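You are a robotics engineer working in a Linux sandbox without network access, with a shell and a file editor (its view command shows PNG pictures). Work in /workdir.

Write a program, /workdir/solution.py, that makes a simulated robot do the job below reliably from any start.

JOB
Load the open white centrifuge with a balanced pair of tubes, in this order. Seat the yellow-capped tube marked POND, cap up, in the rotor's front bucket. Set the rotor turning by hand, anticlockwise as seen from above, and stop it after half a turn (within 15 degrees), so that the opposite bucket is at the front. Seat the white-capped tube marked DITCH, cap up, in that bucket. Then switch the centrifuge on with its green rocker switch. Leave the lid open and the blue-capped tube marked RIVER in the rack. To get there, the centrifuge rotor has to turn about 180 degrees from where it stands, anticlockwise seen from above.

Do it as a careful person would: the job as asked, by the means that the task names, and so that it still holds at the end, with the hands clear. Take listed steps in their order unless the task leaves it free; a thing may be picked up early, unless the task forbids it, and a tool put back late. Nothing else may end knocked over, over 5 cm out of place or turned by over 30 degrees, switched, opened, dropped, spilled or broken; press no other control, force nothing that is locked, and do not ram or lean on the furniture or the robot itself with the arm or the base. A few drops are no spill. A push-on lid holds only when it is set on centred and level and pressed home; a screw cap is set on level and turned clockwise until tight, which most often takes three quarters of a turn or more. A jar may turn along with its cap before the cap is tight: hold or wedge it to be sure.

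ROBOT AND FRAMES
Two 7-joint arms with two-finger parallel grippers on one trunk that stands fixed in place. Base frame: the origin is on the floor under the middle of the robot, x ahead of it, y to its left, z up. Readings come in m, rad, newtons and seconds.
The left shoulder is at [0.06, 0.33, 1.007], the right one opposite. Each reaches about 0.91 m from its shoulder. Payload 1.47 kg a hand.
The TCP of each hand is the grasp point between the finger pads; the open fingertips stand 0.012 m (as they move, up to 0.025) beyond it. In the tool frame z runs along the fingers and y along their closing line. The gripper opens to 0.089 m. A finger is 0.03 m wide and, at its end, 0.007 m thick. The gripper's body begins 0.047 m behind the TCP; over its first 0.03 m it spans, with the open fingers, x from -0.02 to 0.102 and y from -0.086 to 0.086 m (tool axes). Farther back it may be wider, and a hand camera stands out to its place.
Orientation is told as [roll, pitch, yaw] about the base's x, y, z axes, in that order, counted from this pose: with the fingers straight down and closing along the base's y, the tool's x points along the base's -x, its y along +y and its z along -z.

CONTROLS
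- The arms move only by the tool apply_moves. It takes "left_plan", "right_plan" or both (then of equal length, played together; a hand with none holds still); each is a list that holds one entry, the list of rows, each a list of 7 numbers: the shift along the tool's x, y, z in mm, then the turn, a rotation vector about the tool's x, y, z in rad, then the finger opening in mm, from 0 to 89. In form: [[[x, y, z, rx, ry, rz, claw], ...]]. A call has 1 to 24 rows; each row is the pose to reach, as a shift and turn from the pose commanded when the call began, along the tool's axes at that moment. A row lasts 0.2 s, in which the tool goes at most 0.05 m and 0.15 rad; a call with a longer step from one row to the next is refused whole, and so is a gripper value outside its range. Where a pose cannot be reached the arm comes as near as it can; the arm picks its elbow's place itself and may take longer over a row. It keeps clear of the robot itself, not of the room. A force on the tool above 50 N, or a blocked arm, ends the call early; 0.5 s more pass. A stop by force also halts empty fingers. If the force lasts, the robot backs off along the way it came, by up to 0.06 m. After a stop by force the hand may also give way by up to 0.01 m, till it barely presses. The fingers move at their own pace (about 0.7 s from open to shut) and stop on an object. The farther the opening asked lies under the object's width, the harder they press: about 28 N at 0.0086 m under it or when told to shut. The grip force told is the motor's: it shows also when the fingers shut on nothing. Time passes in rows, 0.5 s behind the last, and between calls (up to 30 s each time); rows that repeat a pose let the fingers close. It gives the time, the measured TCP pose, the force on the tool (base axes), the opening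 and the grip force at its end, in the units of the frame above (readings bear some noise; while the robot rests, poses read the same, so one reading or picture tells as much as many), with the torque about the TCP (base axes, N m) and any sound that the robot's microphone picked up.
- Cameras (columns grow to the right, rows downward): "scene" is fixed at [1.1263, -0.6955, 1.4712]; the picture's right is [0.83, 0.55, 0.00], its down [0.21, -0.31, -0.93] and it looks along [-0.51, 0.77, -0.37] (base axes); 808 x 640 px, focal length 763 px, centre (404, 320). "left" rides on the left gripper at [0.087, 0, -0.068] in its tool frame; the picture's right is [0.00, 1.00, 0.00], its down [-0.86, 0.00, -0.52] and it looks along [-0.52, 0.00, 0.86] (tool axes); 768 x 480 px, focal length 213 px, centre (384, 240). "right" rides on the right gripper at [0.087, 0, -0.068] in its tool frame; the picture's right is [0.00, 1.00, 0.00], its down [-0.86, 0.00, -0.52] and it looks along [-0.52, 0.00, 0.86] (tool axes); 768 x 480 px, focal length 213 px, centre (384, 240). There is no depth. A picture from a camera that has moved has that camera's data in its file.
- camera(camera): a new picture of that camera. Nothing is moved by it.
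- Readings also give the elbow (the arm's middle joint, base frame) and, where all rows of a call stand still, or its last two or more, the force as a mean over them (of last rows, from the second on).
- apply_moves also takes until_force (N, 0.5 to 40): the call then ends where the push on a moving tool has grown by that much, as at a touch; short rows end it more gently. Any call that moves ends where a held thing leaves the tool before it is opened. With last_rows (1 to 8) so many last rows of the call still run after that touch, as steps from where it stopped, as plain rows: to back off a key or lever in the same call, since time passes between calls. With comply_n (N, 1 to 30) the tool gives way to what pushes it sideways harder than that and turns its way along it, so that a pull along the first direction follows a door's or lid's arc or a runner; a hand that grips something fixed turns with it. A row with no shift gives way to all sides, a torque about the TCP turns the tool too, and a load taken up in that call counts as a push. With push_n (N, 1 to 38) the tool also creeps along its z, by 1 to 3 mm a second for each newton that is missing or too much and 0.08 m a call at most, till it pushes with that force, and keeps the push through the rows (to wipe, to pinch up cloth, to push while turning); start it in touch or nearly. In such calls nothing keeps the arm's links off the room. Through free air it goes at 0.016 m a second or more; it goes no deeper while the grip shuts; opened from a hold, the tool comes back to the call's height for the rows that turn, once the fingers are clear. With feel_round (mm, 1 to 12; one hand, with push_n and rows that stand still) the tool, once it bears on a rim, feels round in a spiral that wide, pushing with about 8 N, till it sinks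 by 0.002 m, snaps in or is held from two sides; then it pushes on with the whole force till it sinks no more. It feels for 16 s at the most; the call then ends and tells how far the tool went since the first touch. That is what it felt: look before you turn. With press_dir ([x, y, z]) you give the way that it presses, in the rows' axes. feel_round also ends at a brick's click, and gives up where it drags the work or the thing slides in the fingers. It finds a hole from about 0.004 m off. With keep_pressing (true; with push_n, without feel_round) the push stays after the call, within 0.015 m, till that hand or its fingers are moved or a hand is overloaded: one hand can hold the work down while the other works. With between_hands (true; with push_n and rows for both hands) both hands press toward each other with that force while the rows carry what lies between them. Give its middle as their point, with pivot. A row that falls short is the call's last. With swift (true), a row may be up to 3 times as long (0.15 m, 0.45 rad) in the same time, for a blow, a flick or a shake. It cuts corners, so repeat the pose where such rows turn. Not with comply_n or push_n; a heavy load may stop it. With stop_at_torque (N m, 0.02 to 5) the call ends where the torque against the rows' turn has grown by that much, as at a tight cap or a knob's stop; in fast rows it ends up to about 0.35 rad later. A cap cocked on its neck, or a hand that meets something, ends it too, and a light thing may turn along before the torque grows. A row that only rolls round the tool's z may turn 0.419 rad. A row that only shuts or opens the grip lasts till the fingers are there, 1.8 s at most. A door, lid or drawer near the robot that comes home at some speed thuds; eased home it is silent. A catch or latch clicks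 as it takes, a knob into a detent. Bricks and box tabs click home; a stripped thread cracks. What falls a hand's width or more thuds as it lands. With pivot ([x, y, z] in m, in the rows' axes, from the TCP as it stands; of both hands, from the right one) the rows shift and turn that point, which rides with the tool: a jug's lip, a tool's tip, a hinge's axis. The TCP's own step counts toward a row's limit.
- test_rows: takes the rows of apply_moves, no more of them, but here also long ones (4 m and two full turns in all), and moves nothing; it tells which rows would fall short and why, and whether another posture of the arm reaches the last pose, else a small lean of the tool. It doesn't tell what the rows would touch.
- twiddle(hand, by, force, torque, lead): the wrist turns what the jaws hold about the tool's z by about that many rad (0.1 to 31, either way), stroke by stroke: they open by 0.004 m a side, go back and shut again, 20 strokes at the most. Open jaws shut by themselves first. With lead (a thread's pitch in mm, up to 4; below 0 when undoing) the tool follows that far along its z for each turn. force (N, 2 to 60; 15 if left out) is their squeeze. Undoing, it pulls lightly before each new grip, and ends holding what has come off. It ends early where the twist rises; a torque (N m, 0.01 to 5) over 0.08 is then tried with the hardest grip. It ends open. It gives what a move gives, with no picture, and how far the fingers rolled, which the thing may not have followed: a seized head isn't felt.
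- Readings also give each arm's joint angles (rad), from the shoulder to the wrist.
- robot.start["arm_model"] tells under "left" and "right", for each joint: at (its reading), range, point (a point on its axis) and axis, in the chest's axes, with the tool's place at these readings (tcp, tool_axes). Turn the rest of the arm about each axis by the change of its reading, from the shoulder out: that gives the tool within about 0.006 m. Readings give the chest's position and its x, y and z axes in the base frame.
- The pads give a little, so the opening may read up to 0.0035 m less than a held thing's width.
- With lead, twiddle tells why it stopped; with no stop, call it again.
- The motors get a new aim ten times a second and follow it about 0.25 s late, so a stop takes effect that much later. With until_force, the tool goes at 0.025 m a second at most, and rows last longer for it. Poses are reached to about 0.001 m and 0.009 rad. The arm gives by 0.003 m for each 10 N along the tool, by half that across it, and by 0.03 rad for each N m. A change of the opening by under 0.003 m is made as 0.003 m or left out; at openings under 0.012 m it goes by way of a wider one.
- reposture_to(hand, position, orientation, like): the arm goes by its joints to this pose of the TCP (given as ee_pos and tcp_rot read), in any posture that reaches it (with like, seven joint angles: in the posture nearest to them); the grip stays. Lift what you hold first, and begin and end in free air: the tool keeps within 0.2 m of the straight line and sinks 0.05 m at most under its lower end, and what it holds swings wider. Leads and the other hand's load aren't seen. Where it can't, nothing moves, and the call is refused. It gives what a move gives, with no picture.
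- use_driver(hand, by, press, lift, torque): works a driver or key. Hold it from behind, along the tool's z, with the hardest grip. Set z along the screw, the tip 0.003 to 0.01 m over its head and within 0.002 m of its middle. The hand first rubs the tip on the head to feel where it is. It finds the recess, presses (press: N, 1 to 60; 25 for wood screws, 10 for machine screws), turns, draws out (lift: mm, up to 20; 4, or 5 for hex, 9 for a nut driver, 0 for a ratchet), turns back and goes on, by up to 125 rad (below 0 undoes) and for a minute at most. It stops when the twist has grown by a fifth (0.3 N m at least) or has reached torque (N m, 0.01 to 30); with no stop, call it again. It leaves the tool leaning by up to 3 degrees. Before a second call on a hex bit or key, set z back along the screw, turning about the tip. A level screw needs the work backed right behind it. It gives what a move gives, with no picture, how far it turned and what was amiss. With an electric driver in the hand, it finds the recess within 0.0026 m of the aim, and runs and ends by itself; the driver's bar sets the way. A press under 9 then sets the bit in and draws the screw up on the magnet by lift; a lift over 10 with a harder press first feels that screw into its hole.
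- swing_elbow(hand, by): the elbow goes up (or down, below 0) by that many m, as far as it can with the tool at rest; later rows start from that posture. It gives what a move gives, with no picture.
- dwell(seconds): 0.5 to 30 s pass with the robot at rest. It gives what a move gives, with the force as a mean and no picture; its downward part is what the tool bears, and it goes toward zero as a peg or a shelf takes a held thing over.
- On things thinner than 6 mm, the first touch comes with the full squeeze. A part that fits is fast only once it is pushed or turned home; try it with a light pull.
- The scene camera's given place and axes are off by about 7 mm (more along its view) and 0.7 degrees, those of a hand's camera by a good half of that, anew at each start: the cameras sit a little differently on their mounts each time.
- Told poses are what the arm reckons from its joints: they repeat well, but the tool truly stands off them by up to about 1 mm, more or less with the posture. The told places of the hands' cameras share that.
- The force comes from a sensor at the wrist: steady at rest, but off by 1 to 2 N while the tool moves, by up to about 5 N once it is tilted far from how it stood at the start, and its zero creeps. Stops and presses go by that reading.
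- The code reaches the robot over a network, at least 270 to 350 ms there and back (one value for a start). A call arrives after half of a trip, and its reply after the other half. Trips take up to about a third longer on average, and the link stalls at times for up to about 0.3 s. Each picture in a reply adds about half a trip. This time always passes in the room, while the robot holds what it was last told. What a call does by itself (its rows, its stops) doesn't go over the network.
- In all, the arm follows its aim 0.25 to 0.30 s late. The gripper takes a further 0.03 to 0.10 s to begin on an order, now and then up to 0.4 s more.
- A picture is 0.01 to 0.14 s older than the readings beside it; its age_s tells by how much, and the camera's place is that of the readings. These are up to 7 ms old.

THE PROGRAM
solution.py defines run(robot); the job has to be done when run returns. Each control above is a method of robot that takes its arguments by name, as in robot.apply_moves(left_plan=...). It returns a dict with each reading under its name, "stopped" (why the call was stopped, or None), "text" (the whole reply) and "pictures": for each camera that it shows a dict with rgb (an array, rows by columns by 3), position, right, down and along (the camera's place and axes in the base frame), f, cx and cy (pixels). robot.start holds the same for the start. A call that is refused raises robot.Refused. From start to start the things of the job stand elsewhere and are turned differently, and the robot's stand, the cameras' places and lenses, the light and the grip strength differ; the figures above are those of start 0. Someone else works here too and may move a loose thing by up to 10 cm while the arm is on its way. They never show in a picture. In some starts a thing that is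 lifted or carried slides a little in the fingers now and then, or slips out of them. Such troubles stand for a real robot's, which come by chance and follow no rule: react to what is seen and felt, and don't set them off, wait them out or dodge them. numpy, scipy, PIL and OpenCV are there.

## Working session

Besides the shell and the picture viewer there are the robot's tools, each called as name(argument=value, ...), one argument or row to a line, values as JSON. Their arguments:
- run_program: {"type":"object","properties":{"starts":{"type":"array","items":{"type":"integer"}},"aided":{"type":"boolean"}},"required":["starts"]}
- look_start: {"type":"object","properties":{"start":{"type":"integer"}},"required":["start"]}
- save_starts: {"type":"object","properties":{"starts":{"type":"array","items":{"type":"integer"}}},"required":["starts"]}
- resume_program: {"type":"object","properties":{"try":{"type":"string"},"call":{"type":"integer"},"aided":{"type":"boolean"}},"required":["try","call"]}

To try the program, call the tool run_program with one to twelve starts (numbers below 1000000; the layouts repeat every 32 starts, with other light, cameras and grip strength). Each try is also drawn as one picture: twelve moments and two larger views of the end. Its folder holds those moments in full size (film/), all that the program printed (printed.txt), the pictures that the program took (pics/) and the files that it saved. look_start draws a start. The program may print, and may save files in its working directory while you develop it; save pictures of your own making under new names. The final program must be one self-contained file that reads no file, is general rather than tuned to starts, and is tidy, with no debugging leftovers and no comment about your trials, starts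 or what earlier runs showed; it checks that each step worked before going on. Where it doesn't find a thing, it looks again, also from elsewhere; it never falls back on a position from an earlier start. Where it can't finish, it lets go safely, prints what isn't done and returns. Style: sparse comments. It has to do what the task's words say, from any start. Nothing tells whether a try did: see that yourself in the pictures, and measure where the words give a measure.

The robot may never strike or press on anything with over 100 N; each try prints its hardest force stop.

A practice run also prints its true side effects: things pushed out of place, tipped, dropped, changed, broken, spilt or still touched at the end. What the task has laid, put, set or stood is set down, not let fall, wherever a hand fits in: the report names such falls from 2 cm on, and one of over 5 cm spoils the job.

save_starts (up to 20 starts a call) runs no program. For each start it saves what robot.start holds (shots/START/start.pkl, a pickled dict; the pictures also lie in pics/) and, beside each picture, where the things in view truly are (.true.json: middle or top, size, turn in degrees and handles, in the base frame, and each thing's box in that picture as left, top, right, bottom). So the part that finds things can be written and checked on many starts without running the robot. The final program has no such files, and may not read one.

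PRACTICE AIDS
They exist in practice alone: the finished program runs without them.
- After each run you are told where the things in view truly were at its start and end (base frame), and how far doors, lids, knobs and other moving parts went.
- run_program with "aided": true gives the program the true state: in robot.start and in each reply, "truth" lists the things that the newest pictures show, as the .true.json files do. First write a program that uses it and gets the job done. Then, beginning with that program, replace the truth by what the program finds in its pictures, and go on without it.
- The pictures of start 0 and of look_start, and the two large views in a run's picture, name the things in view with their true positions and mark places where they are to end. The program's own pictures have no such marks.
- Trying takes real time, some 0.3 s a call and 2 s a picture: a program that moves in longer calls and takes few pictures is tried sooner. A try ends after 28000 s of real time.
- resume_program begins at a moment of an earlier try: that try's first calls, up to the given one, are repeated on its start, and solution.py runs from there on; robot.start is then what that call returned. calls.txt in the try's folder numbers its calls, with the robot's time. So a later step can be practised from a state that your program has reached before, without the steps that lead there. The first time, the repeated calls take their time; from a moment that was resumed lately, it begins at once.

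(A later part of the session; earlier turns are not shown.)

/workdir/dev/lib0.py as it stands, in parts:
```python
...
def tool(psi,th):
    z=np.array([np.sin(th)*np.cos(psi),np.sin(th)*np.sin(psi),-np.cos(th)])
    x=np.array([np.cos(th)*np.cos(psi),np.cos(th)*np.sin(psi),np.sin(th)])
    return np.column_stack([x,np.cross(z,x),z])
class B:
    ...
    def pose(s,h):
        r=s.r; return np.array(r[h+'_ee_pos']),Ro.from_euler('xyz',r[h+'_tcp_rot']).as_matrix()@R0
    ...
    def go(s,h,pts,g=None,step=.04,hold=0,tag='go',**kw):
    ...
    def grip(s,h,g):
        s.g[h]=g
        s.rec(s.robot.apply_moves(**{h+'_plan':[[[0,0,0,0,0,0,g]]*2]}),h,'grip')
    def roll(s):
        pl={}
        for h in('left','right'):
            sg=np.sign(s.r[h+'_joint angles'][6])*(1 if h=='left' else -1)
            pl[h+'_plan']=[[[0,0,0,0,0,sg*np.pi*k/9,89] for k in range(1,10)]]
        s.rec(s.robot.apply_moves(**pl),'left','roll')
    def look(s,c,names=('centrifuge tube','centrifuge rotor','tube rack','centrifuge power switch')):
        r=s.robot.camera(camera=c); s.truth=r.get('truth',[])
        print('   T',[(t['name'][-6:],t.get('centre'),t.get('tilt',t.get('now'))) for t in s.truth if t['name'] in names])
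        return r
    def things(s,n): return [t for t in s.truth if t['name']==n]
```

View /tmp/a.png

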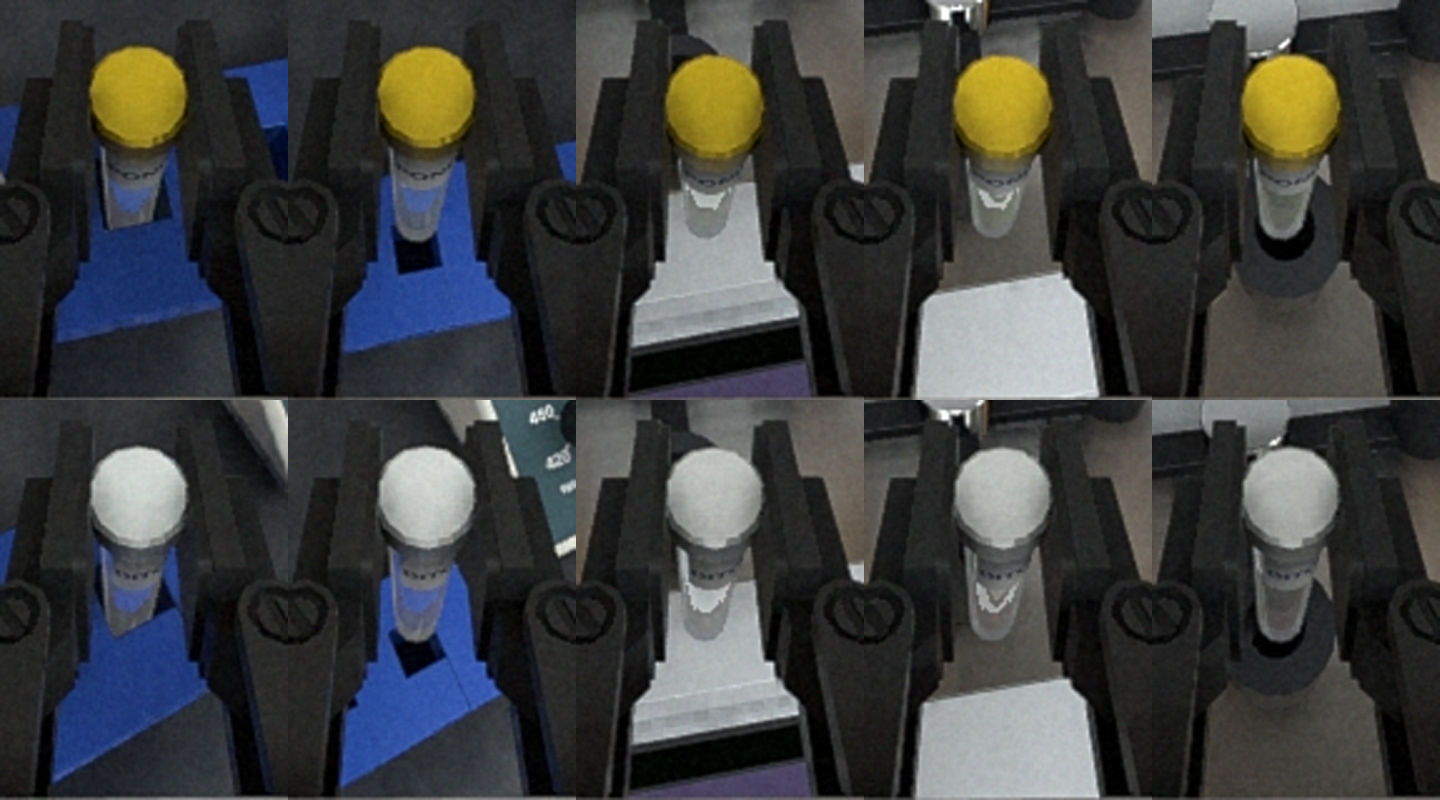

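```bash
cd /workdir
cat dev/lib0.py > solution.py; cat >> solution.py <<'E'
def run(robot):
    global print
    f_=open('log.txt','w'); import builtins
    def print(*a): builtins.print(*a,file=f_,flush=True)
    b=B(robot); Z=np.array([0,0,1.]); h='left'; log=[]
    C=np.array(b.things('centrifuge rotor')[0]['centre'])*[1,1,0]
    ts=[np.array(t['centre']) for t in b.things('centrifuge tube')]
    b.roll()
    b.go('right',[([.35,-.35,1.25],tool(0,D(55)))])
    def rel(k):
        b.look(h); t=b.things('centrifuge tube')[k]; p,R=b.pose(h)
        print('REL',k,b.r['t'],np.round(1000*R.T@(t['centre']-p)),t['tilt'],b.r[h+'_grip_width'],b.r[h+'_finger_force'],b.r['stopped'])
        return b.r[h+'_grip_width']>.01
    for k,th,ps,dz in((0,68,-10,.046),(1,68,-25,.046)):
        R=tool(D(ps),D(th)); f=np.array([np.cos(D(ps)),np.sin(D(ps)),0])
        Y=ts[k]+dz*Z-.01*R[:,2]
        b.go(h,[(Y+.15*Z-.02*f,R),(Y+.05*Z-.0*f,R)],34)
        b.go(h,[(Y+.03*Z-.03*f,R),(Y-.03*f,R),(Y,R)],step=.02); b.grip(h,0); rel(k)
        b.go(h,[(Y+.1*Z,R)],step=.015); rel(k)
        ok=True
        for i in range(12):
            b.go(h,[(Y+(.1,.2,.2)[i%3]*Z+[0,(0,0,-.08)[i%3],0]+.08*f,R)],step=.025); ok=rel(k)
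            if not ok: break
        if ok:
            b.go(h,[(Y+.1*Z,R),(Y+.08*Z,R)],step=.025)
            b.go(h,[(Y,R)],step=.005,until_force=4); b.grip(h,34)
            b.go(h,[(Y-.03*f,R),(Y+.1*Z-.03*f,R)])
E
```

```text
(no output)
```

run_program(
  starts=[0],
  aided=true,
)

```text
start 0: the program ran to its end; ended at 103 s after 70 calls; force stops 0; side effects: tube ditch on the floor; picture: runs/010_start0/film.png
truly, at the start (base frame, m): centrifuge tube middle [0.64, -0.138, 0.973], turned -90.0 degrees; centrifuge rotor middle [0.89, 0.22, 1.041], turned to 0.0 degrees (shut 0.0, open 180.0); centrifuge tube middle [0.64, -0.222, 0.973], turned -90.0 degrees; centrifuge power switch middle [0.626, 0.055, 0.975], turned to -7.0 degrees (shut -7.0, open 7.0); centrifuge tube middle [0.64, -0.096, 0.973], turned -90.0 degrees; tube rack middle [0.64, -0.159, 0.935], turned -90.0 degrees
truly, at the end (base frame, m): centrifuge tube middle [0.64, -0.138, 0.973], turned -99.0 degrees; centrifuge rotor middle [0.89, 0.22, 1.041], turned to 0.0 degrees (shut 0.0, open 180.0); centrifuge tube middle [0.515, -0.234, 0.914], turned -145.0 degrees; centrifuge power switch middle [0.626, 0.055, 0.975], turned to -7.0 degrees (shut -7.0, open 7.0); centrifuge tube middle [0.64, -0.096, 0.973], turned -90.0 degrees; tube rack middle [0.64, -0.159, 0.935], turned -90.0 degrees; photometer wavelength dial middle [0.693, -0.355, 0.975], turned to 0.0 degrees (shut 0.0, open 240.0); photometer zero button middle [0.685, -0.46, 0.961], slid to -0.0 (shut 0.0, open 0.004); photometer lid middle [0.852, -0.401, 1.049], turned to -0.0 degrees (shut 0.0, open 100.0); photometer read button middle [0.685, -0.53, 0.961], slid to -0.0 (shut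 0.0, open 0.004); spectrophotometer middle [0.83, -0.48, 0.99], turned -90.0 degrees; tip box lid middle [1.0, -0.13, 0.962], turned -95.0 degrees; pipette tip box middle [1.0, -0.13, 0.936], turned -95.0 degrees
truly, parts that move: centrifuge rotor turns from 0 (shut) to 180 (open) degrees: 0 at the start, 0 to 0 on the way, 0 at the end; centrifuge power switch turns from -7 (shut) to 7 (open) degrees: -7 at the start, -7 to -7 on the way, -7 at the end; photometer wavelength dial turns from 0 (shut) to 240 (open) degrees: 0 at the start, 0 to 0 on the way, 0 at the end; centrifuge stop button slides from 0 (shut) to 4 (open) mm: -0 at the start, -0 to -0 on the way, -0 at the end; centrifuge start button slides from 0 (shut) to 4 (open) mm: -0 at the start, -0 to -0 on the way, -0 at the end; photometer lid turns from 0 (shut) to 100 (open) degrees: -0 at the start, -0 to -0 on the way, -0 at the end; photometer zero button slides from 0 (shut) to 4 (open) mm: -0 at the start, -0 to -0 on the way, -0 at the end; photometer read button slides from 0 (shut) to 4 (open) mm: -0 at the start, -0 to -0 on the way, -0 at the end
```

```bash
cd /workdir; grep REL runs/010_start0/log.txt | cut -c1-120
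```

```text
REL 0 13.4 [-42.   1.  27.] 0 0.0196 27.9 None
REL 0 16.4 [-43.   1.  27.] 0 0.0196 28.0 None
REL 0 19.0 [-42.  -1.  27.] 0 0.0196 28.1 None
REL 0 21.7 [-42.  -0.  26.] 0 0.0196 27.7 None
REL 0 23.9 [-43.   0.  27.] 0 0.0196 28.0 None
REL 0 26.5 [-43.   1.  27.] 0 0.0196 27.9 None
REL 0 29.0 [-43.   0.  28.] 0 0.0196 28.0 None
REL 0 31.3 [-43.   0.  27.] 1 0.0196 28.1 None
REL 0 33.9 [-43.   1.  28.] 0 0.0196 27.6 None
REL 0 36.5 [-42.   0.  28.] 0 0.0196 28.1 None
REL 0 38.8 [-42.  -0.  27.] 0 0.0196 27.5 None
REL 0 42.3 [-43.   0.  27.] 1 0.0196 27.7 None
REL 0 44.6 [-41.   0.  27.] 1 0.0196 28.1 None
REL 0 47.0 [-45.   1.  28.] 2 0.0196 27.6 None
REL 1 65.1 [-43.   0.  28.] 0 0.0199 28.0 None
REL 1 68.1 [-43.   0.  28.] 1 0.0199 27.8 None
REL 1 70.6 [-43.  -0.  27.] 1 0.0199 28.1 None
REL 1 72.9 [-42.   0.  28.] 1 0.0199 27.9 None
REL 1 74.7 [-43.   0.  28.] 1 0.0199 27.6 None
REL 1 76.8 [-44.   1.  28.] 1 0.0199 28.0 None
REL 1 78.9 [-43.   0.  28.] 1 0.0199 27.8 None
REL 1 80.7 [-43.   0.  28.] 1 0.0199 28.5 None
REL 1 82.9 [-43.   1.  28.] 0 0.0199 27.8 None
REL 1 85.2 [-43.   0.  28.] 0 0.0199 27.5 None
REL 1 87.0 [-43.   0.  28.] 0 0.0199 27.3 None
REL 1 89.5 [-42.   2.  28.] 1 0.0199 27.9 None
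REL 1 92.2 [-42.   1.  28.] 1 0.0199 27.5 None
REL 1 94.0 [-42.   1.  28.] 1 0.0199 28.1 None
```

```bash
cd /workdir; ls; cat dev/lib0.py; ls runs; ls shots
```

```text
dev
pics
runs
shots
solution.py
start0
import numpy as np, pickle, time
from scipy.spatial.transform import Rotation as Ro
np.set_printoptions(precision=4,suppress=True)
R0=np.diag([-1.,1,-1]); D=np.radians
def tool(psi,th):
    z=np.array([np.sin(th)*np.cos(psi),np.sin(th)*np.sin(psi),-np.cos(th)])
    x=np.array([np.cos(th)*np.cos(psi),np.cos(th)*np.sin(psi),np.sin(th)])
    return np.column_stack([x,np.cross(z,x),z])
class B:
    def __init__(s,robot):
        s.robot=robot; s.r=robot.start; s.truth=robot.start.get('truth'); s.g={'left':89,'right':89}
    def pose(s,h):
        r=s.r; return np.array(r[h+'_ee_pos']),Ro.from_euler('xyz',r[h+'_tcp_rot']).as_matrix()@R0
    def rec(s,r,h,tag):
        s.r=r
        ex={k:v for k,v in r.items() if not(k.startswith('left_') or k.startswith('right_') or k.startswith('chest') or 'allow' in k or k in('text','truth','pictures','t','stopped'))}
        print(tag,r['t'],h,r['stopped'],r[h+'_ee_pos'],'F',r[h+'_wrist_force'],'w',r[h+'_grip_width'],r[h+'_finger_force'],ex)
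    def go(s,h,pts,g=None,step=.04,hold=0,tag='go',**kw):
        if g is not None: s.g[h]=g
        p,R=s.pose(h); seq=[]
        for p1,R1 in pts:
            p1=np.array(p1);w=Ro.from_matrix(R.T@R1).as_rotvec()
            n=int(max(np.linalg.norm(p1-p)/step,np.linalg.norm(w)/.13))+1
            seq+=[(p+(p1-p)*k/n,R@Ro.from_rotvec(w*k/n).as_matrix()) for k in range(1,n+1)]
            p,R=p1,R1
        seq+=[(p,R)]*hold
        while seq:
            p0,Ra=s.pose(h)
            rows=[[*(1000*Ra.T@(p-p0)),*Ro.from_matrix(Ra.T@R).as_rotvec(),s.g[h]] for p,R in seq[:24]]
            seq=seq[24:]
            s.rec(s.robot.apply_moves(**{h+'_plan':[rows]},**kw),h,tag)
            if s.r['stopped']: break
    def grip(s,h,g):
        s.g[h]=g
        s.rec(s.robot.apply_moves(**{h+'_plan':[[[0,0,0,0,0,0,g]]*2]}),h,'grip')
    def roll(s):
        pl={}
        for h in('left','right'):
            sg=np.sign(s.r[h+'_joint angles'][6])*(1 if h=='left' else -1)
            pl[h+'_plan']=[[[0,0,0,0,0,sg*np.pi*k/9,89] for k in range(1,10)]]
        s.rec(s.robot.apply_moves(**pl),'left','roll')
    def look(s,c,names=('centrifuge tube','centrifuge rotor','tube rack','centrifuge power switch')):
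        r=s.robot.camera(camera=c); s.truth=r.get('truth',[])
        print('   T',[(t['name'][-6:],t.get('centre'),t.get('tilt',t.get('now'))) for t in s.truth if t['name'] in names])
        return r
    def things(s,n): return [t for t in s.truth if t['name']==n]
002_start1
004_start0
005_start0
006_start0
007_start1
007_start2
007_start3
007_start4
007_start6
007_start8
008_start10
008_start11
008_start12
008_start13
008_start14
008_start15
008_start16
008_start2
008_start34
008_start9
009_start0
010_start0
0
1
10
11
12
13
14
15
16
17
18
19
2
20
21
3
4
5
6
7
8
9
```

```bash
cd /workdir; cat solution.py | tail -120; cat dev/mont.py; cat dev/show.sh; cat runs/010_start0/log.txt | head -80
```

```text
import numpy as np, pickle, time
from scipy.spatial.transform import Rotation as Ro
np.set_printoptions(precision=4,suppress=True)
R0=np.diag([-1.,1,-1]); D=np.radians
def tool(psi,th):
    z=np.array([np.sin(th)*np.cos(psi),np.sin(th)*np.sin(psi),-np.cos(th)])
    x=np.array([np.cos(th)*np.cos(psi),np.cos(th)*np.sin(psi),np.sin(th)])
    return np.column_stack([x,np.cross(z,x),z])
class B:
    def __init__(s,robot):
        s.robot=robot; s.r=robot.start; s.truth=robot.start.get('truth'); s.g={'left':89,'right':89}
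    def pose(s,h):
        r=s.r; return np.array(r[h+'_ee_pos']),Ro.from_euler('xyz',r[h+'_tcp_rot']).as_matrix()@R0
    def rec(s,r,h,tag):
        s.r=r
        ex={k:v for k,v in r.items() if not(k.startswith('left_') or k.startswith('right_') or k.startswith('chest') or 'allow' in k or k in('text','truth','pictures','t','stopped'))}
        print(tag,r['t'],h,r['stopped'],r[h+'_ee_pos'],'F',r[h+'_wrist_force'],'w',r[h+'_grip_width'],r[h+'_finger_force'],ex)
    def go(s,h,pts,g=None,step=.04,hold=0,tag='go',**kw):
        if g is not None: s.g[h]=g
        p,R=s.pose(h); seq=[]
        for p1,R1 in pts:
            p1=np.array(p1);w=Ro.from_matrix(R.T@R1).as_rotvec()
            n=int(max(np.linalg.norm(p1-p)/step,np.linalg.norm(w)/.13))+1
            seq+=[(p+(p1-p)*k/n,R@Ro.from_rotvec(w*k/n).as_matrix()) for k in range(1,n+1)]
            p,R=p1,R1
        seq+=[(p,R)]*hold
        while seq:
            p0,Ra=s.pose(h)
            rows=[[*(1000*Ra.T@(p-p0)),*Ro.from_matrix(Ra.T@R).as_rotvec(),s.g[h]] for p,R in seq[:24]]
            seq=seq[24:]
            s.rec(s.robot.apply_moves(**{h+'_plan':[rows]},**kw),h,tag)
            if s.r['stopped']: break
    def grip(s,h,g):
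        s.g[h]=g
        s.rec(s.robot.apply_moves(**{h+'_plan':[[[0,0,0,0,0,0,g]]*2]}),h,'grip')
    def roll(s):
        pl={}
        for h in('left','right'):
            sg=np.sign(s.r[h+'_joint angles'][6])*(1 if h=='left' else -1)
            pl[h+'_plan']=[[[0,0,0,0,0,sg*np.pi*k/9,89] for k in range(1,10)]]
        s.rec(s.robot.apply_moves(**pl),'left','roll')
    def look(s,c,names=('centrifuge tube','centrifuge rotor','tube rack','centrifuge power switch')):
        r=s.robot.camera(camera=c); s.truth=r.get('truth',[])
        print('   T',[(t['name'][-6:],t.get('centre'),t.get('tilt',t.get('now'))) for t in s.truth if t['name'] in names])
        return r
    def things(s,n): return [t for t in s.truth if t['name']==n]
def run(robot):
    global print
    f_=open('log.txt','w'); import builtins
    def print(*a): builtins.print(*a,file=f_,flush=True)
    b=B(robot); Z=np.array([0,0,1.]); h='left'; log=[]
    C=np.array(b.things('centrifuge rotor')[0]['centre'])*[1,1,0]
    ts=[np.array(t['centre']) for t in b.things('centrifuge tube')]
    b.roll()
    b.go('right',[([.35,-.35,1.25],tool(0,D(55)))])
    def rel(k):
        b.look(h); t=b.things('centrifuge tube')[k]; p,R=b.pose(h)
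        print('REL',k,b.r['t'],np.round(1000*R.T@(t['centre']-p)),t['tilt'],b.r[h+'_grip_width'],b.r[h+'_finger_force'],b.r['stopped'])
        return b.r[h+'_grip_width']>.01
    for k,th,ps,dz in((0,68,-10,.046),(1,68,-25,.046)):
        R=tool(D(ps),D(th)); f=np.array([np.cos(D(ps)),np.sin(D(ps)),0])
        Y=ts[k]+dz*Z-.01*R[:,2]
        b.go(h,[(Y+.15*Z-.02*f,R),(Y+.05*Z-.0*f,R)],34)
        b.go(h,[(Y+.03*Z-.03*f,R),(Y-.03*f,R),(Y,R)],step=.02); b.grip(h,0); rel(k)
        b.go(h,[(Y+.1*Z,R)],step=.015); rel(k)
        ok=True
        for i in range(12):
            b.go(h,[(Y+(.1,.2,.2)[i%3]*Z+[0,(0,0,-.08)[i%3],0]+.08*f,R)],step=.025); ok=rel(k)
            if not ok: break
        if ok:
            b.go(h,[(Y+.1*Z,R),(Y+.08*Z,R)],step=.025)
            b.go(h,[(Y,R)],step=.005,until_force=4); b.grip(h,34)
            b.go(h,[(Y-.03*f,R),(Y+.1*Z-.03*f,R)])
import sys
from PIL import Image, ImageDraw
def mont(files,out,cols=2,scale=1.0,crop=None):
    ims=[Image.open(f).convert('RGB') for f in files]
    if crop: ims=[i.crop(crop) for i in ims]
    w,h=int(max(i.width for i in ims)*scale),int(max(i.height for i in ims)*scale)
    M=Image.new('RGB',(w*cols,h*((len(ims)+cols-1)//cols)))
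    for j,(i,f) in enumerate(zip(ims,files)):
        i=i.resize((int(i.width*scale),int(i.height*scale)),Image.BICUBIC)
        ImageDraw.Draw(i).text((2,2),'/'.join(f.split('/')[-3::2]),fill=(255,255,0))
        M.paste(i,((j%cols)*w,(j//cols)*h))
    M.save(out)
if __name__=='__main__':
    mont(sys.argv[4:],sys.argv[1],int(sys.argv[2]),float(sys.argv[3]))
sed -e "s/(' rotor'[^)]*), //; s/('switch'[^)]*), *//; s/the commanded pose.*got//; s/'e tube', //g; s/'e rack', /R/" $1/printed.txt | cut -c1-${2:-230}
roll 2.8 left None [0.2863, 0.1438, 1.2974] F [-0.1, 0.1, 0.1] w 0.0887 0.1 {}
go 5.3 right None [0.3501, -0.3502, 1.2497] F [-0.2, -0.3, -0.4] w 0.0887 0.0 {}
go 9.3 left None [0.6309, -0.1366, 1.0742] F [-2.7, -0.1, 0.3] w 0.0344 0.1 {}
go 11.6 left None [0.6308, -0.1359, 1.0221] F [-2.7, 0.1, -0.2] w 0.0344 0.2 {}
grip 13.4 left None [0.6309, -0.1357, 1.0223] F [-2.5, 0.2, 0.2] w 0.0196 27.9 {}
   T [('e tube', [0.64, -0.138, 0.973], 0), (' rotor', [0.89, 0.22, 1.041], 0.0), ('e tube', [0.64, -0.222, 0.973], 0), ('switch', [0.626, 0.055, 0.975], -7.0), ('e tube', [0.64, -0.096, 0.973], 0), ('e rack', [0.64, -0.159, 0.935], 0)]
REL 0 13.4 [-42.   1.  27.] 0 0.0196 27.9 None
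go 16.4 left None [0.632, -0.1368, 1.1228] F [-2.6, 0.2, -0.3] w 0.0196 28.0 {}
   T [('e tube', [0.641, -0.139, 1.073], 0), (' rotor', [0.89, 0.22, 1.041], 0.0), ('e tube', [0.64, -0.222, 0.973], 0), ('switch', [0.626, 0.055, 0.975], -7.0), ('e tube', [0.64, -0.096, 0.973], 0), ('e rack', [0.64, -0.159, 0.935], 0)]
REL 0 16.4 [-43.   1.  27.] 0 0.0196 28.0 None
go 19.0 left None [0.7085, -0.1509, 1.1224] F [-2.6, 0.2, -0.2] w 0.0196 28.1 {}
   T [('e tube', [0.718, -0.152, 1.073], 0), (' rotor', [0.89, 0.22, 1.041], 0.0), ('e tube', [0.64, -0.222, 0.973], 0), ('switch', [0.626, 0.055, 0.975], -7.0), ('e tube', [0.64, -0.096, 0.973], 0), ('e rack', [0.64, -0.159, 0.935], 0)]
REL 0 19.0 [-42.  -1.  27.] 0 0.0196 28.1 None
go 21.7 left None [0.7104, -0.1497, 1.2219] F [-2.8, 0.2, -0.4] w 0.0196 27.7 {}
   T [('e tube', [0.719, -0.151, 1.173], 0), (' rotor', [0.89, 0.22, 1.041], 0.0), ('e tube', [0.64, -0.222, 0.973], 0), ('switch', [0.626, 0.055, 0.975], -7.0), ('e tube', [0.64, -0.096, 0.973], 0), ('e rack', [0.64, -0.159, 0.935], 0)]
REL 0 21.7 [-42.  -0.  26.] 0 0.0196 27.7 None
go 23.9 left None [0.7101, -0.1911, 1.2237] F [-2.8, -0.1, -0.3] w 0.0196 28.0 {'left hand out of reach, approached as far as the arm can': 'row 3 (row 3: the arm is stretched; short by 0.019 m and 0.0 rad)'}
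   T [('e tube', [0.719, -0.193, 1.174], 0), (' rotor', [0.89, 0.22, 1.041], 0.0), ('e tube', [0.64, -0.222, 0.973], 0), ('switch', [0.626, 0.055, 0.975], -7.0), ('e tube', [0.64, -0.096, 0.973], 0), ('e rack', [0.64, -0.159, 0.935], 0)]
REL 0 23.9 [-43.   0.  27.] 0 0.0196 28.0 None
go 26.5 left None [0.709, -0.1498, 1.1222] F [-2.9, 0.0, 0.1] w 0.0196 27.9 {}
   T [('e tube', [0.718, -0.152, 1.072], 0), (' rotor', [0.89, 0.22, 1.041], 0.0), ('e tube', [0.64, -0.222, 0.973], 0), ('switch', [0.626, 0.055, 0.975], -7.0), ('e tube', [0.64, -0.096, 0.973], 0), ('e rack', [0.64, -0.159, 0.935], 0)]
REL 0 26.5 [-43.   1.  27.] 0 0.0196 27.9 None
go 29.0 left None [0.7095, -0.1511, 1.2231] F [-2.7, 0.2, -0.2] w 0.0196 28.0 {}
   T [('e tube', [0.719, -0.153, 1.173], 0), (' rotor', [0.89, 0.22, 1.041], 0.0), ('e tube', [0.64, -0.222, 0.973], 0), ('switch', [0.626, 0.055, 0.975], -7.0), ('e tube', [0.64, -0.096, 0.973], 0), ('e rack', [0.64, -0.159, 0.935], 0)]
REL 0 29.0 [-43.   0.  28.] 0 0.0196 28.0 None
go 31.3 left None [0.71, -0.1909, 1.222] F [-2.6, 0.3, -0.1] w 0.0196 28.1 {'left hand out of reach, approached as far as the arm can': 'row 3 (row 3: the arm is stretched; short by 0.019 m and 0.0 rad)'}
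   T [('e tube', [0.719, -0.193, 1.172], 1), (' rotor', [0.89, 0.22, 1.041], 0.0), ('e tube', [0.64, -0.222, 0.973], 0), ('switch', [0.626, 0.055, 0.975], -7.0), ('e tube', [0.64, -0.096, 0.973], 0), ('e rack', [0.64, -0.159, 0.935], 0)]
REL 0 31.3 [-43.   0.  27.] 1 0.0196 28.1 None
go 33.9 left None [0.7096, -0.1499, 1.1237] F [-2.6, 0.0, 0.0] w 0.0196 27.6 {}
   T [('e tube', [0.719, -0.152, 1.073], 0), (' rotor', [0.89, 0.22, 1.041], 0.0), ('e tube', [0.64, -0.222, 0.973], 0), ('switch', [0.626, 0.055, 0.975], -7.0), ('e tube', [0.64, -0.096, 0.973], 0), ('e rack', [0.64, -0.159, 0.935], 0)]
REL 0 33.9 [-43.   1.  28.] 0 0.0196 27.6 None
go 36.5 left None [0.7091, -0.151, 1.2224] F [-2.7, 0.2, 0.1] w 0.0196 28.1 {}
   T [('e tube', [0.719, -0.153, 1.173], 0), (' rotor', [0.89, 0.22, 1.041], 0.0), ('e tube', [0.64, -0.222, 0.973], 0), ('switch', [0.626, 0.055, 0.975], -7.0), ('e tube', [0.64, -0.096, 0.973], 0), ('e rack', [0.64, -0.159, 0.935], 0)]
REL 0 36.5 [-42.   0.  28.] 0 0.0196 28.1 None
go 38.8 left None [0.7095, -0.1928, 1.222] F [-2.5, 0.2, -0.2] w 0.0196 27.5 {'left hand out of reach, approached as far as the arm can': 'row 3 (row 3: the arm is stretched; short by 0.018 m and 0.0 rad)'}
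   T [('e tube', [0.719, -0.194, 1.173], 0), (' rotor', [0.89, 0.22, 1.041], 0.0), ('e tube', [0.64, -0.222, 0.973], 0), ('switch', [0.626, 0.055, 0.975], -7.0), ('e tube', [0.64, -0.096, 0.973], 0), ('e rack', [0.64, -0.159, 0.935], 0)]
REL 0 38.8 [-42.  -0.  27.] 0 0.0196 27.5 None
go 42.3 left None [0.7098, -0.1511, 1.1239] F [-2.8, 0.0, -0.1] w 0.0196 27.7 {}
   T [('e tube', [0.719, -0.153, 1.074], 1), (' rotor', [0.89, 0.22, 1.041], 0.0), ('e tube', [0.64, -0.222, 0.973], 0), ('switch', [0.626, 0.055, 0.975], -7.0), ('e tube', [0.64, -0.096, 0.973], 0), ('e rack', [0.64, -0.159, 0.935], 0)]
REL 0 42.3 [-43.   0.  27.] 1 0.0196 27.7 None
go 44.6 left None [0.709, -0.1499, 1.2214] F [-2.3, 0.2, -0.4] w 0.0196 28.1 {}
   T [('e tube', [0.718, -0.152, 1.173], 1), (' rotor', [0.89, 0.22, 1.041], 0.0), ('e tube', [0.64, -0.222, 0.973], 0), ('switch', [0.626, 0.055, 0.975], -7.0), ('e tube', [0.64, -0.096, 0.973], 0), ('e rack', [0.64, -0.159, 0.935], 0)]
REL 0 44.6 [-41.   0.  27.] 1 0.0196 28.1 None
go 47.0 left None [0.7093, -0.1925, 1.2221] F [-2.5, 0.1, 0.0] w 0.0196 27.6 {'left hand out of reach, approached as far as the arm can': 'row 3 (row 3: the arm is stretched; short by 0.018 m and 0.0 rad)'}
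   T [('e tube', [0.718, -0.195, 1.17], 2), (' rotor', [0.89, 0.22, 1.041], 0.0), ('e tube', [0.64, -0.222, 0.973], 0), ('switch', [0.626, 0.055, 0.975], -7.0), ('e tube', [0.64, -0.096, 0.973], 0), ('e rack', [0.64, -0.159, 0.935], 0)]
REL 0 47.0 [-45.   1.  28.] 2 0.0196 27.6 None
go 50.8 left None [0.6312, -0.1356, 1.103] F [-2.6, 0.2, -0.1] w 0.0196 27.8 {}
go 53.6 left stopped in row 9 (left hand): the force on the tool changed by as much as was asked; the commanded pose now lies on the row's line, as far along as the tool got [0.6302, -0.1365, 1.0713] F [-2.3, 0.3, 1.0] w 0.0196 27.9 {'stopped in row 9 (left hand)': "the force on the tool changed by as much as was asked; the commanded pose now lies on the row's line, as far along as the tool got"}
grip 55.2 left None [0.6314, -0.1359, 1.0712] F [-2.6, 0.2, -0.1] w 0.0344 0.0 {}
go 57.3 left None [0.6009, -0.1313, 1.1231] F [-2.6, 0.0, 0.2] w 0.0344 0.0 {}
go 60.2 left None [0.6319, -0.2182, 1.0728] F [-2.2, 0.0, -0.2] w 0.0344 0.1 {}
go 62.5 left None [0.6313, -0.2176, 1.0228] F [-2.1, 0.0, 0.0] w 0.0344 0.0 {}
grip 65.1 left None [0.6312, -0.2175, 1.023] F [-2.1, 0.1, 0.3] w 0.0199 28.0 {}
   T [('e tube', [0.64, -0.138, 0.973], 0), (' rotor', [0.89, 0.22, 1.041], 0.0), ('e tube', [0.64, -0.222, 0.973], 0), ('switch', [0.626, 0.055, 0.975], -7.0), ('e rack', [0.64, -0.159, 0.935], 0), ('e tube', [0.64, -0.096, 0.973], 0)]
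REL 1 65.1 [-43.   0.  28.] 0 0.0199 28.0 None
go 68.1 left None [0.6316, -0.2177, 1.1224] F [-2.2, 0.1, -0.4] w 0.0199 27.8 {}
   T [('e tube', [0.64, -0.138, 0.973], 0), (' rotor', [0.89, 0.22, 1.041], 0.0), ('e tube', [0.641, -0.222, 1.072], 1), ('switch', [0.626, 0.055, 0.975], -7.0), ('e tube', [0.64, -0.096, 0.973], 0), ('e rack', [0.64, -0.159, 0.935], 0)]
REL 1 68.1 [-43.   0.  28.] 1 0.0199 27.8 None
go 70.6 left None [0.7037, -0.2532, 1.1219] F [-2.1, 0.0, -0.4] w 0.0199 28.1 {}
   T [('e tube', [0.64, -0.138, 0.973], 0), (' rotor', [0.89, 0.22, 1.041], 0.0), ('e tube', [0.712, -0.257, 1.072], 1), ('switch', [0.626, 0.055, 0.975], -7.0), ('e rack', [0.64, -0.159, 0.935], 0), ('e tube', [0.64, -0.096, 0.973], 0)]
REL 1 70.6 [-43.  -0.  27.] 1 0.0199 28.1 None
go 72.9 left None [0.7039, -0.2514, 1.174] F [-2.1, -0.1, -0.3] w 0.0199 27.9 {'left hand out of reach, approached as far as the arm can': 'row 3 (row 3: the arm is stretched; short by 0.009 m and 0.0 rad)'}
   T [('e tube', [0.64, -0.138, 0.973], 0), (' rotor', [0.89, 0.22, 1.041], 0.0), ('e tube', [0.713, -0.256, 1.124], 1), ('switch', [0.626, 0.055, 0.975], -7.0), ('e tube', [0.64, -0.096, 0.973], 0), ('e rack', [0.64, -0.159, 0.935], 0)]
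REL 1 72.9 [-42.   0.  28.] 1 0.0199 27.9 None
go 74.7 left None [0.7039, -0.2516, 1.1741] F [-2.1, 0.1, 0.0] w 0.0199 27.6 {'left hand out of reach, approached as far as the arm can': 'row 1 (row 1: the arm is stretched; short by 0.024 m and 0.0 rad)'}
   T [('e tube', [0.64, -0.138, 0.973], 0), (' rotor', [0.89, 0.22, 1.041], 0.0), ('e tube', [0.713, -0.256, 1.124], 1), ('switch', [0.626, 0.055, 0.975], -7.0), ('e tube', [0.64, -0.096, 0.973], 0), ('e rack', [0.64, -0.159, 0.935], 0)]
REL 1 74.7 [-43.   0.  28.] 1 0.0199 27.6 None
go 76.8 left None [0.7048, -0.2507, 1.1234] F [-2.0, 0.3, -0.1] w 0.0199 28.0 {}
   T [('e tube', [0.64, -0.138, 0.973], 0), (' rotor', [0.89, 0.22, 1.041], 0.0), ('e tube', [0.713, -0.256, 1.072], 1), ('switch', [0.626, 0.055, 0.975], -7.0), ('e rack', [0.64, -0.159, 0.935], 0), ('e tube', [0.64, -0.096, 0.973], 0)]
REL 1 76.8 [-44.   1.  28.] 1 0.0199 28.0 None
go 78.9 left None [0.7034, -0.2515, 1.1754] F [-2.0, 0.1, 0.0] w 0.0199 27.8 {'left hand out of reach, approached as far as the arm can': 'row 3 (row 3: the arm is stretched; short by 0.022 m and 0.0 rad)'}
   T [('e tube', [0.64, -0.138, 0.973], 0), (' rotor', [0.89, 0.22, 1.041], 0.0), ('e tube', [0.712, -0.256, 1.125], 1), ('switch', [0.626, 0.055, 0.975], -7.0), ('e tube', [0.64, -0.096, 0.973], 0), ('e rack', [0.64, -0.159, 0.935], 0)]
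REL 1 78.9 [-43.   0.  28.] 1 0.0199 27.8 None
go 80.7 left None [0.703, -0.2526, 1.1749] F [-2.2, 0.0, -0.3] w 0.0199 28.5 {'left hand out of reach, approached as far as the arm can': 'row 1 (row 1: the arm is stretched; short by 0.023 m and 0.0 rad)'}
   T [('e tube', [0.64, -0.138, 0.973], 0), (' rotor', [0.89, 0.22, 1.041], 0.0), ('e tube', [0.712, -0.257, 1.125], 1), ('switch', [0.626, 0.055, 0.975], -7.0), ('e tube', [0.64, -0.096, 0.973], 0), ('e rack', [0.64, -0.159, 0.935], 0)]
REL 1 80.7 [-43.   0.  28.] 1 0.0199 28.5 None
go 82.9 left None [0.7043, -0.2511, 1.1231] F [-2.2, 0.3, 0.0] w 0.0199 27.8 {}
   T [('e tube', [0.64, -0.138, 0.973], 0), (' rotor', [0.89, 0.22, 1.041], 0.0), ('e tube', [0.713, -0.256, 1.073], 0), ('switch', [0.626, 0.055, 0.975], -7.0), ('e rack', [0.64, -0.159, 0.935], 0), ('e tube', [0.64, -0.096, 0.973], 0)]
REL 1 82.9 [-43.   1.  28.] 0 0.0199 27.8 None
go 85.2 left None [0.704, -0.2518, 1.1748] F [-2.1, 0.0, -0.3] w 0.0199 27.5 {'left hand out of reach, approached as far as the arm can': 'row 3 (row 3: the arm is stretched; short by 0.024 m and 0.0 rad)'}
```

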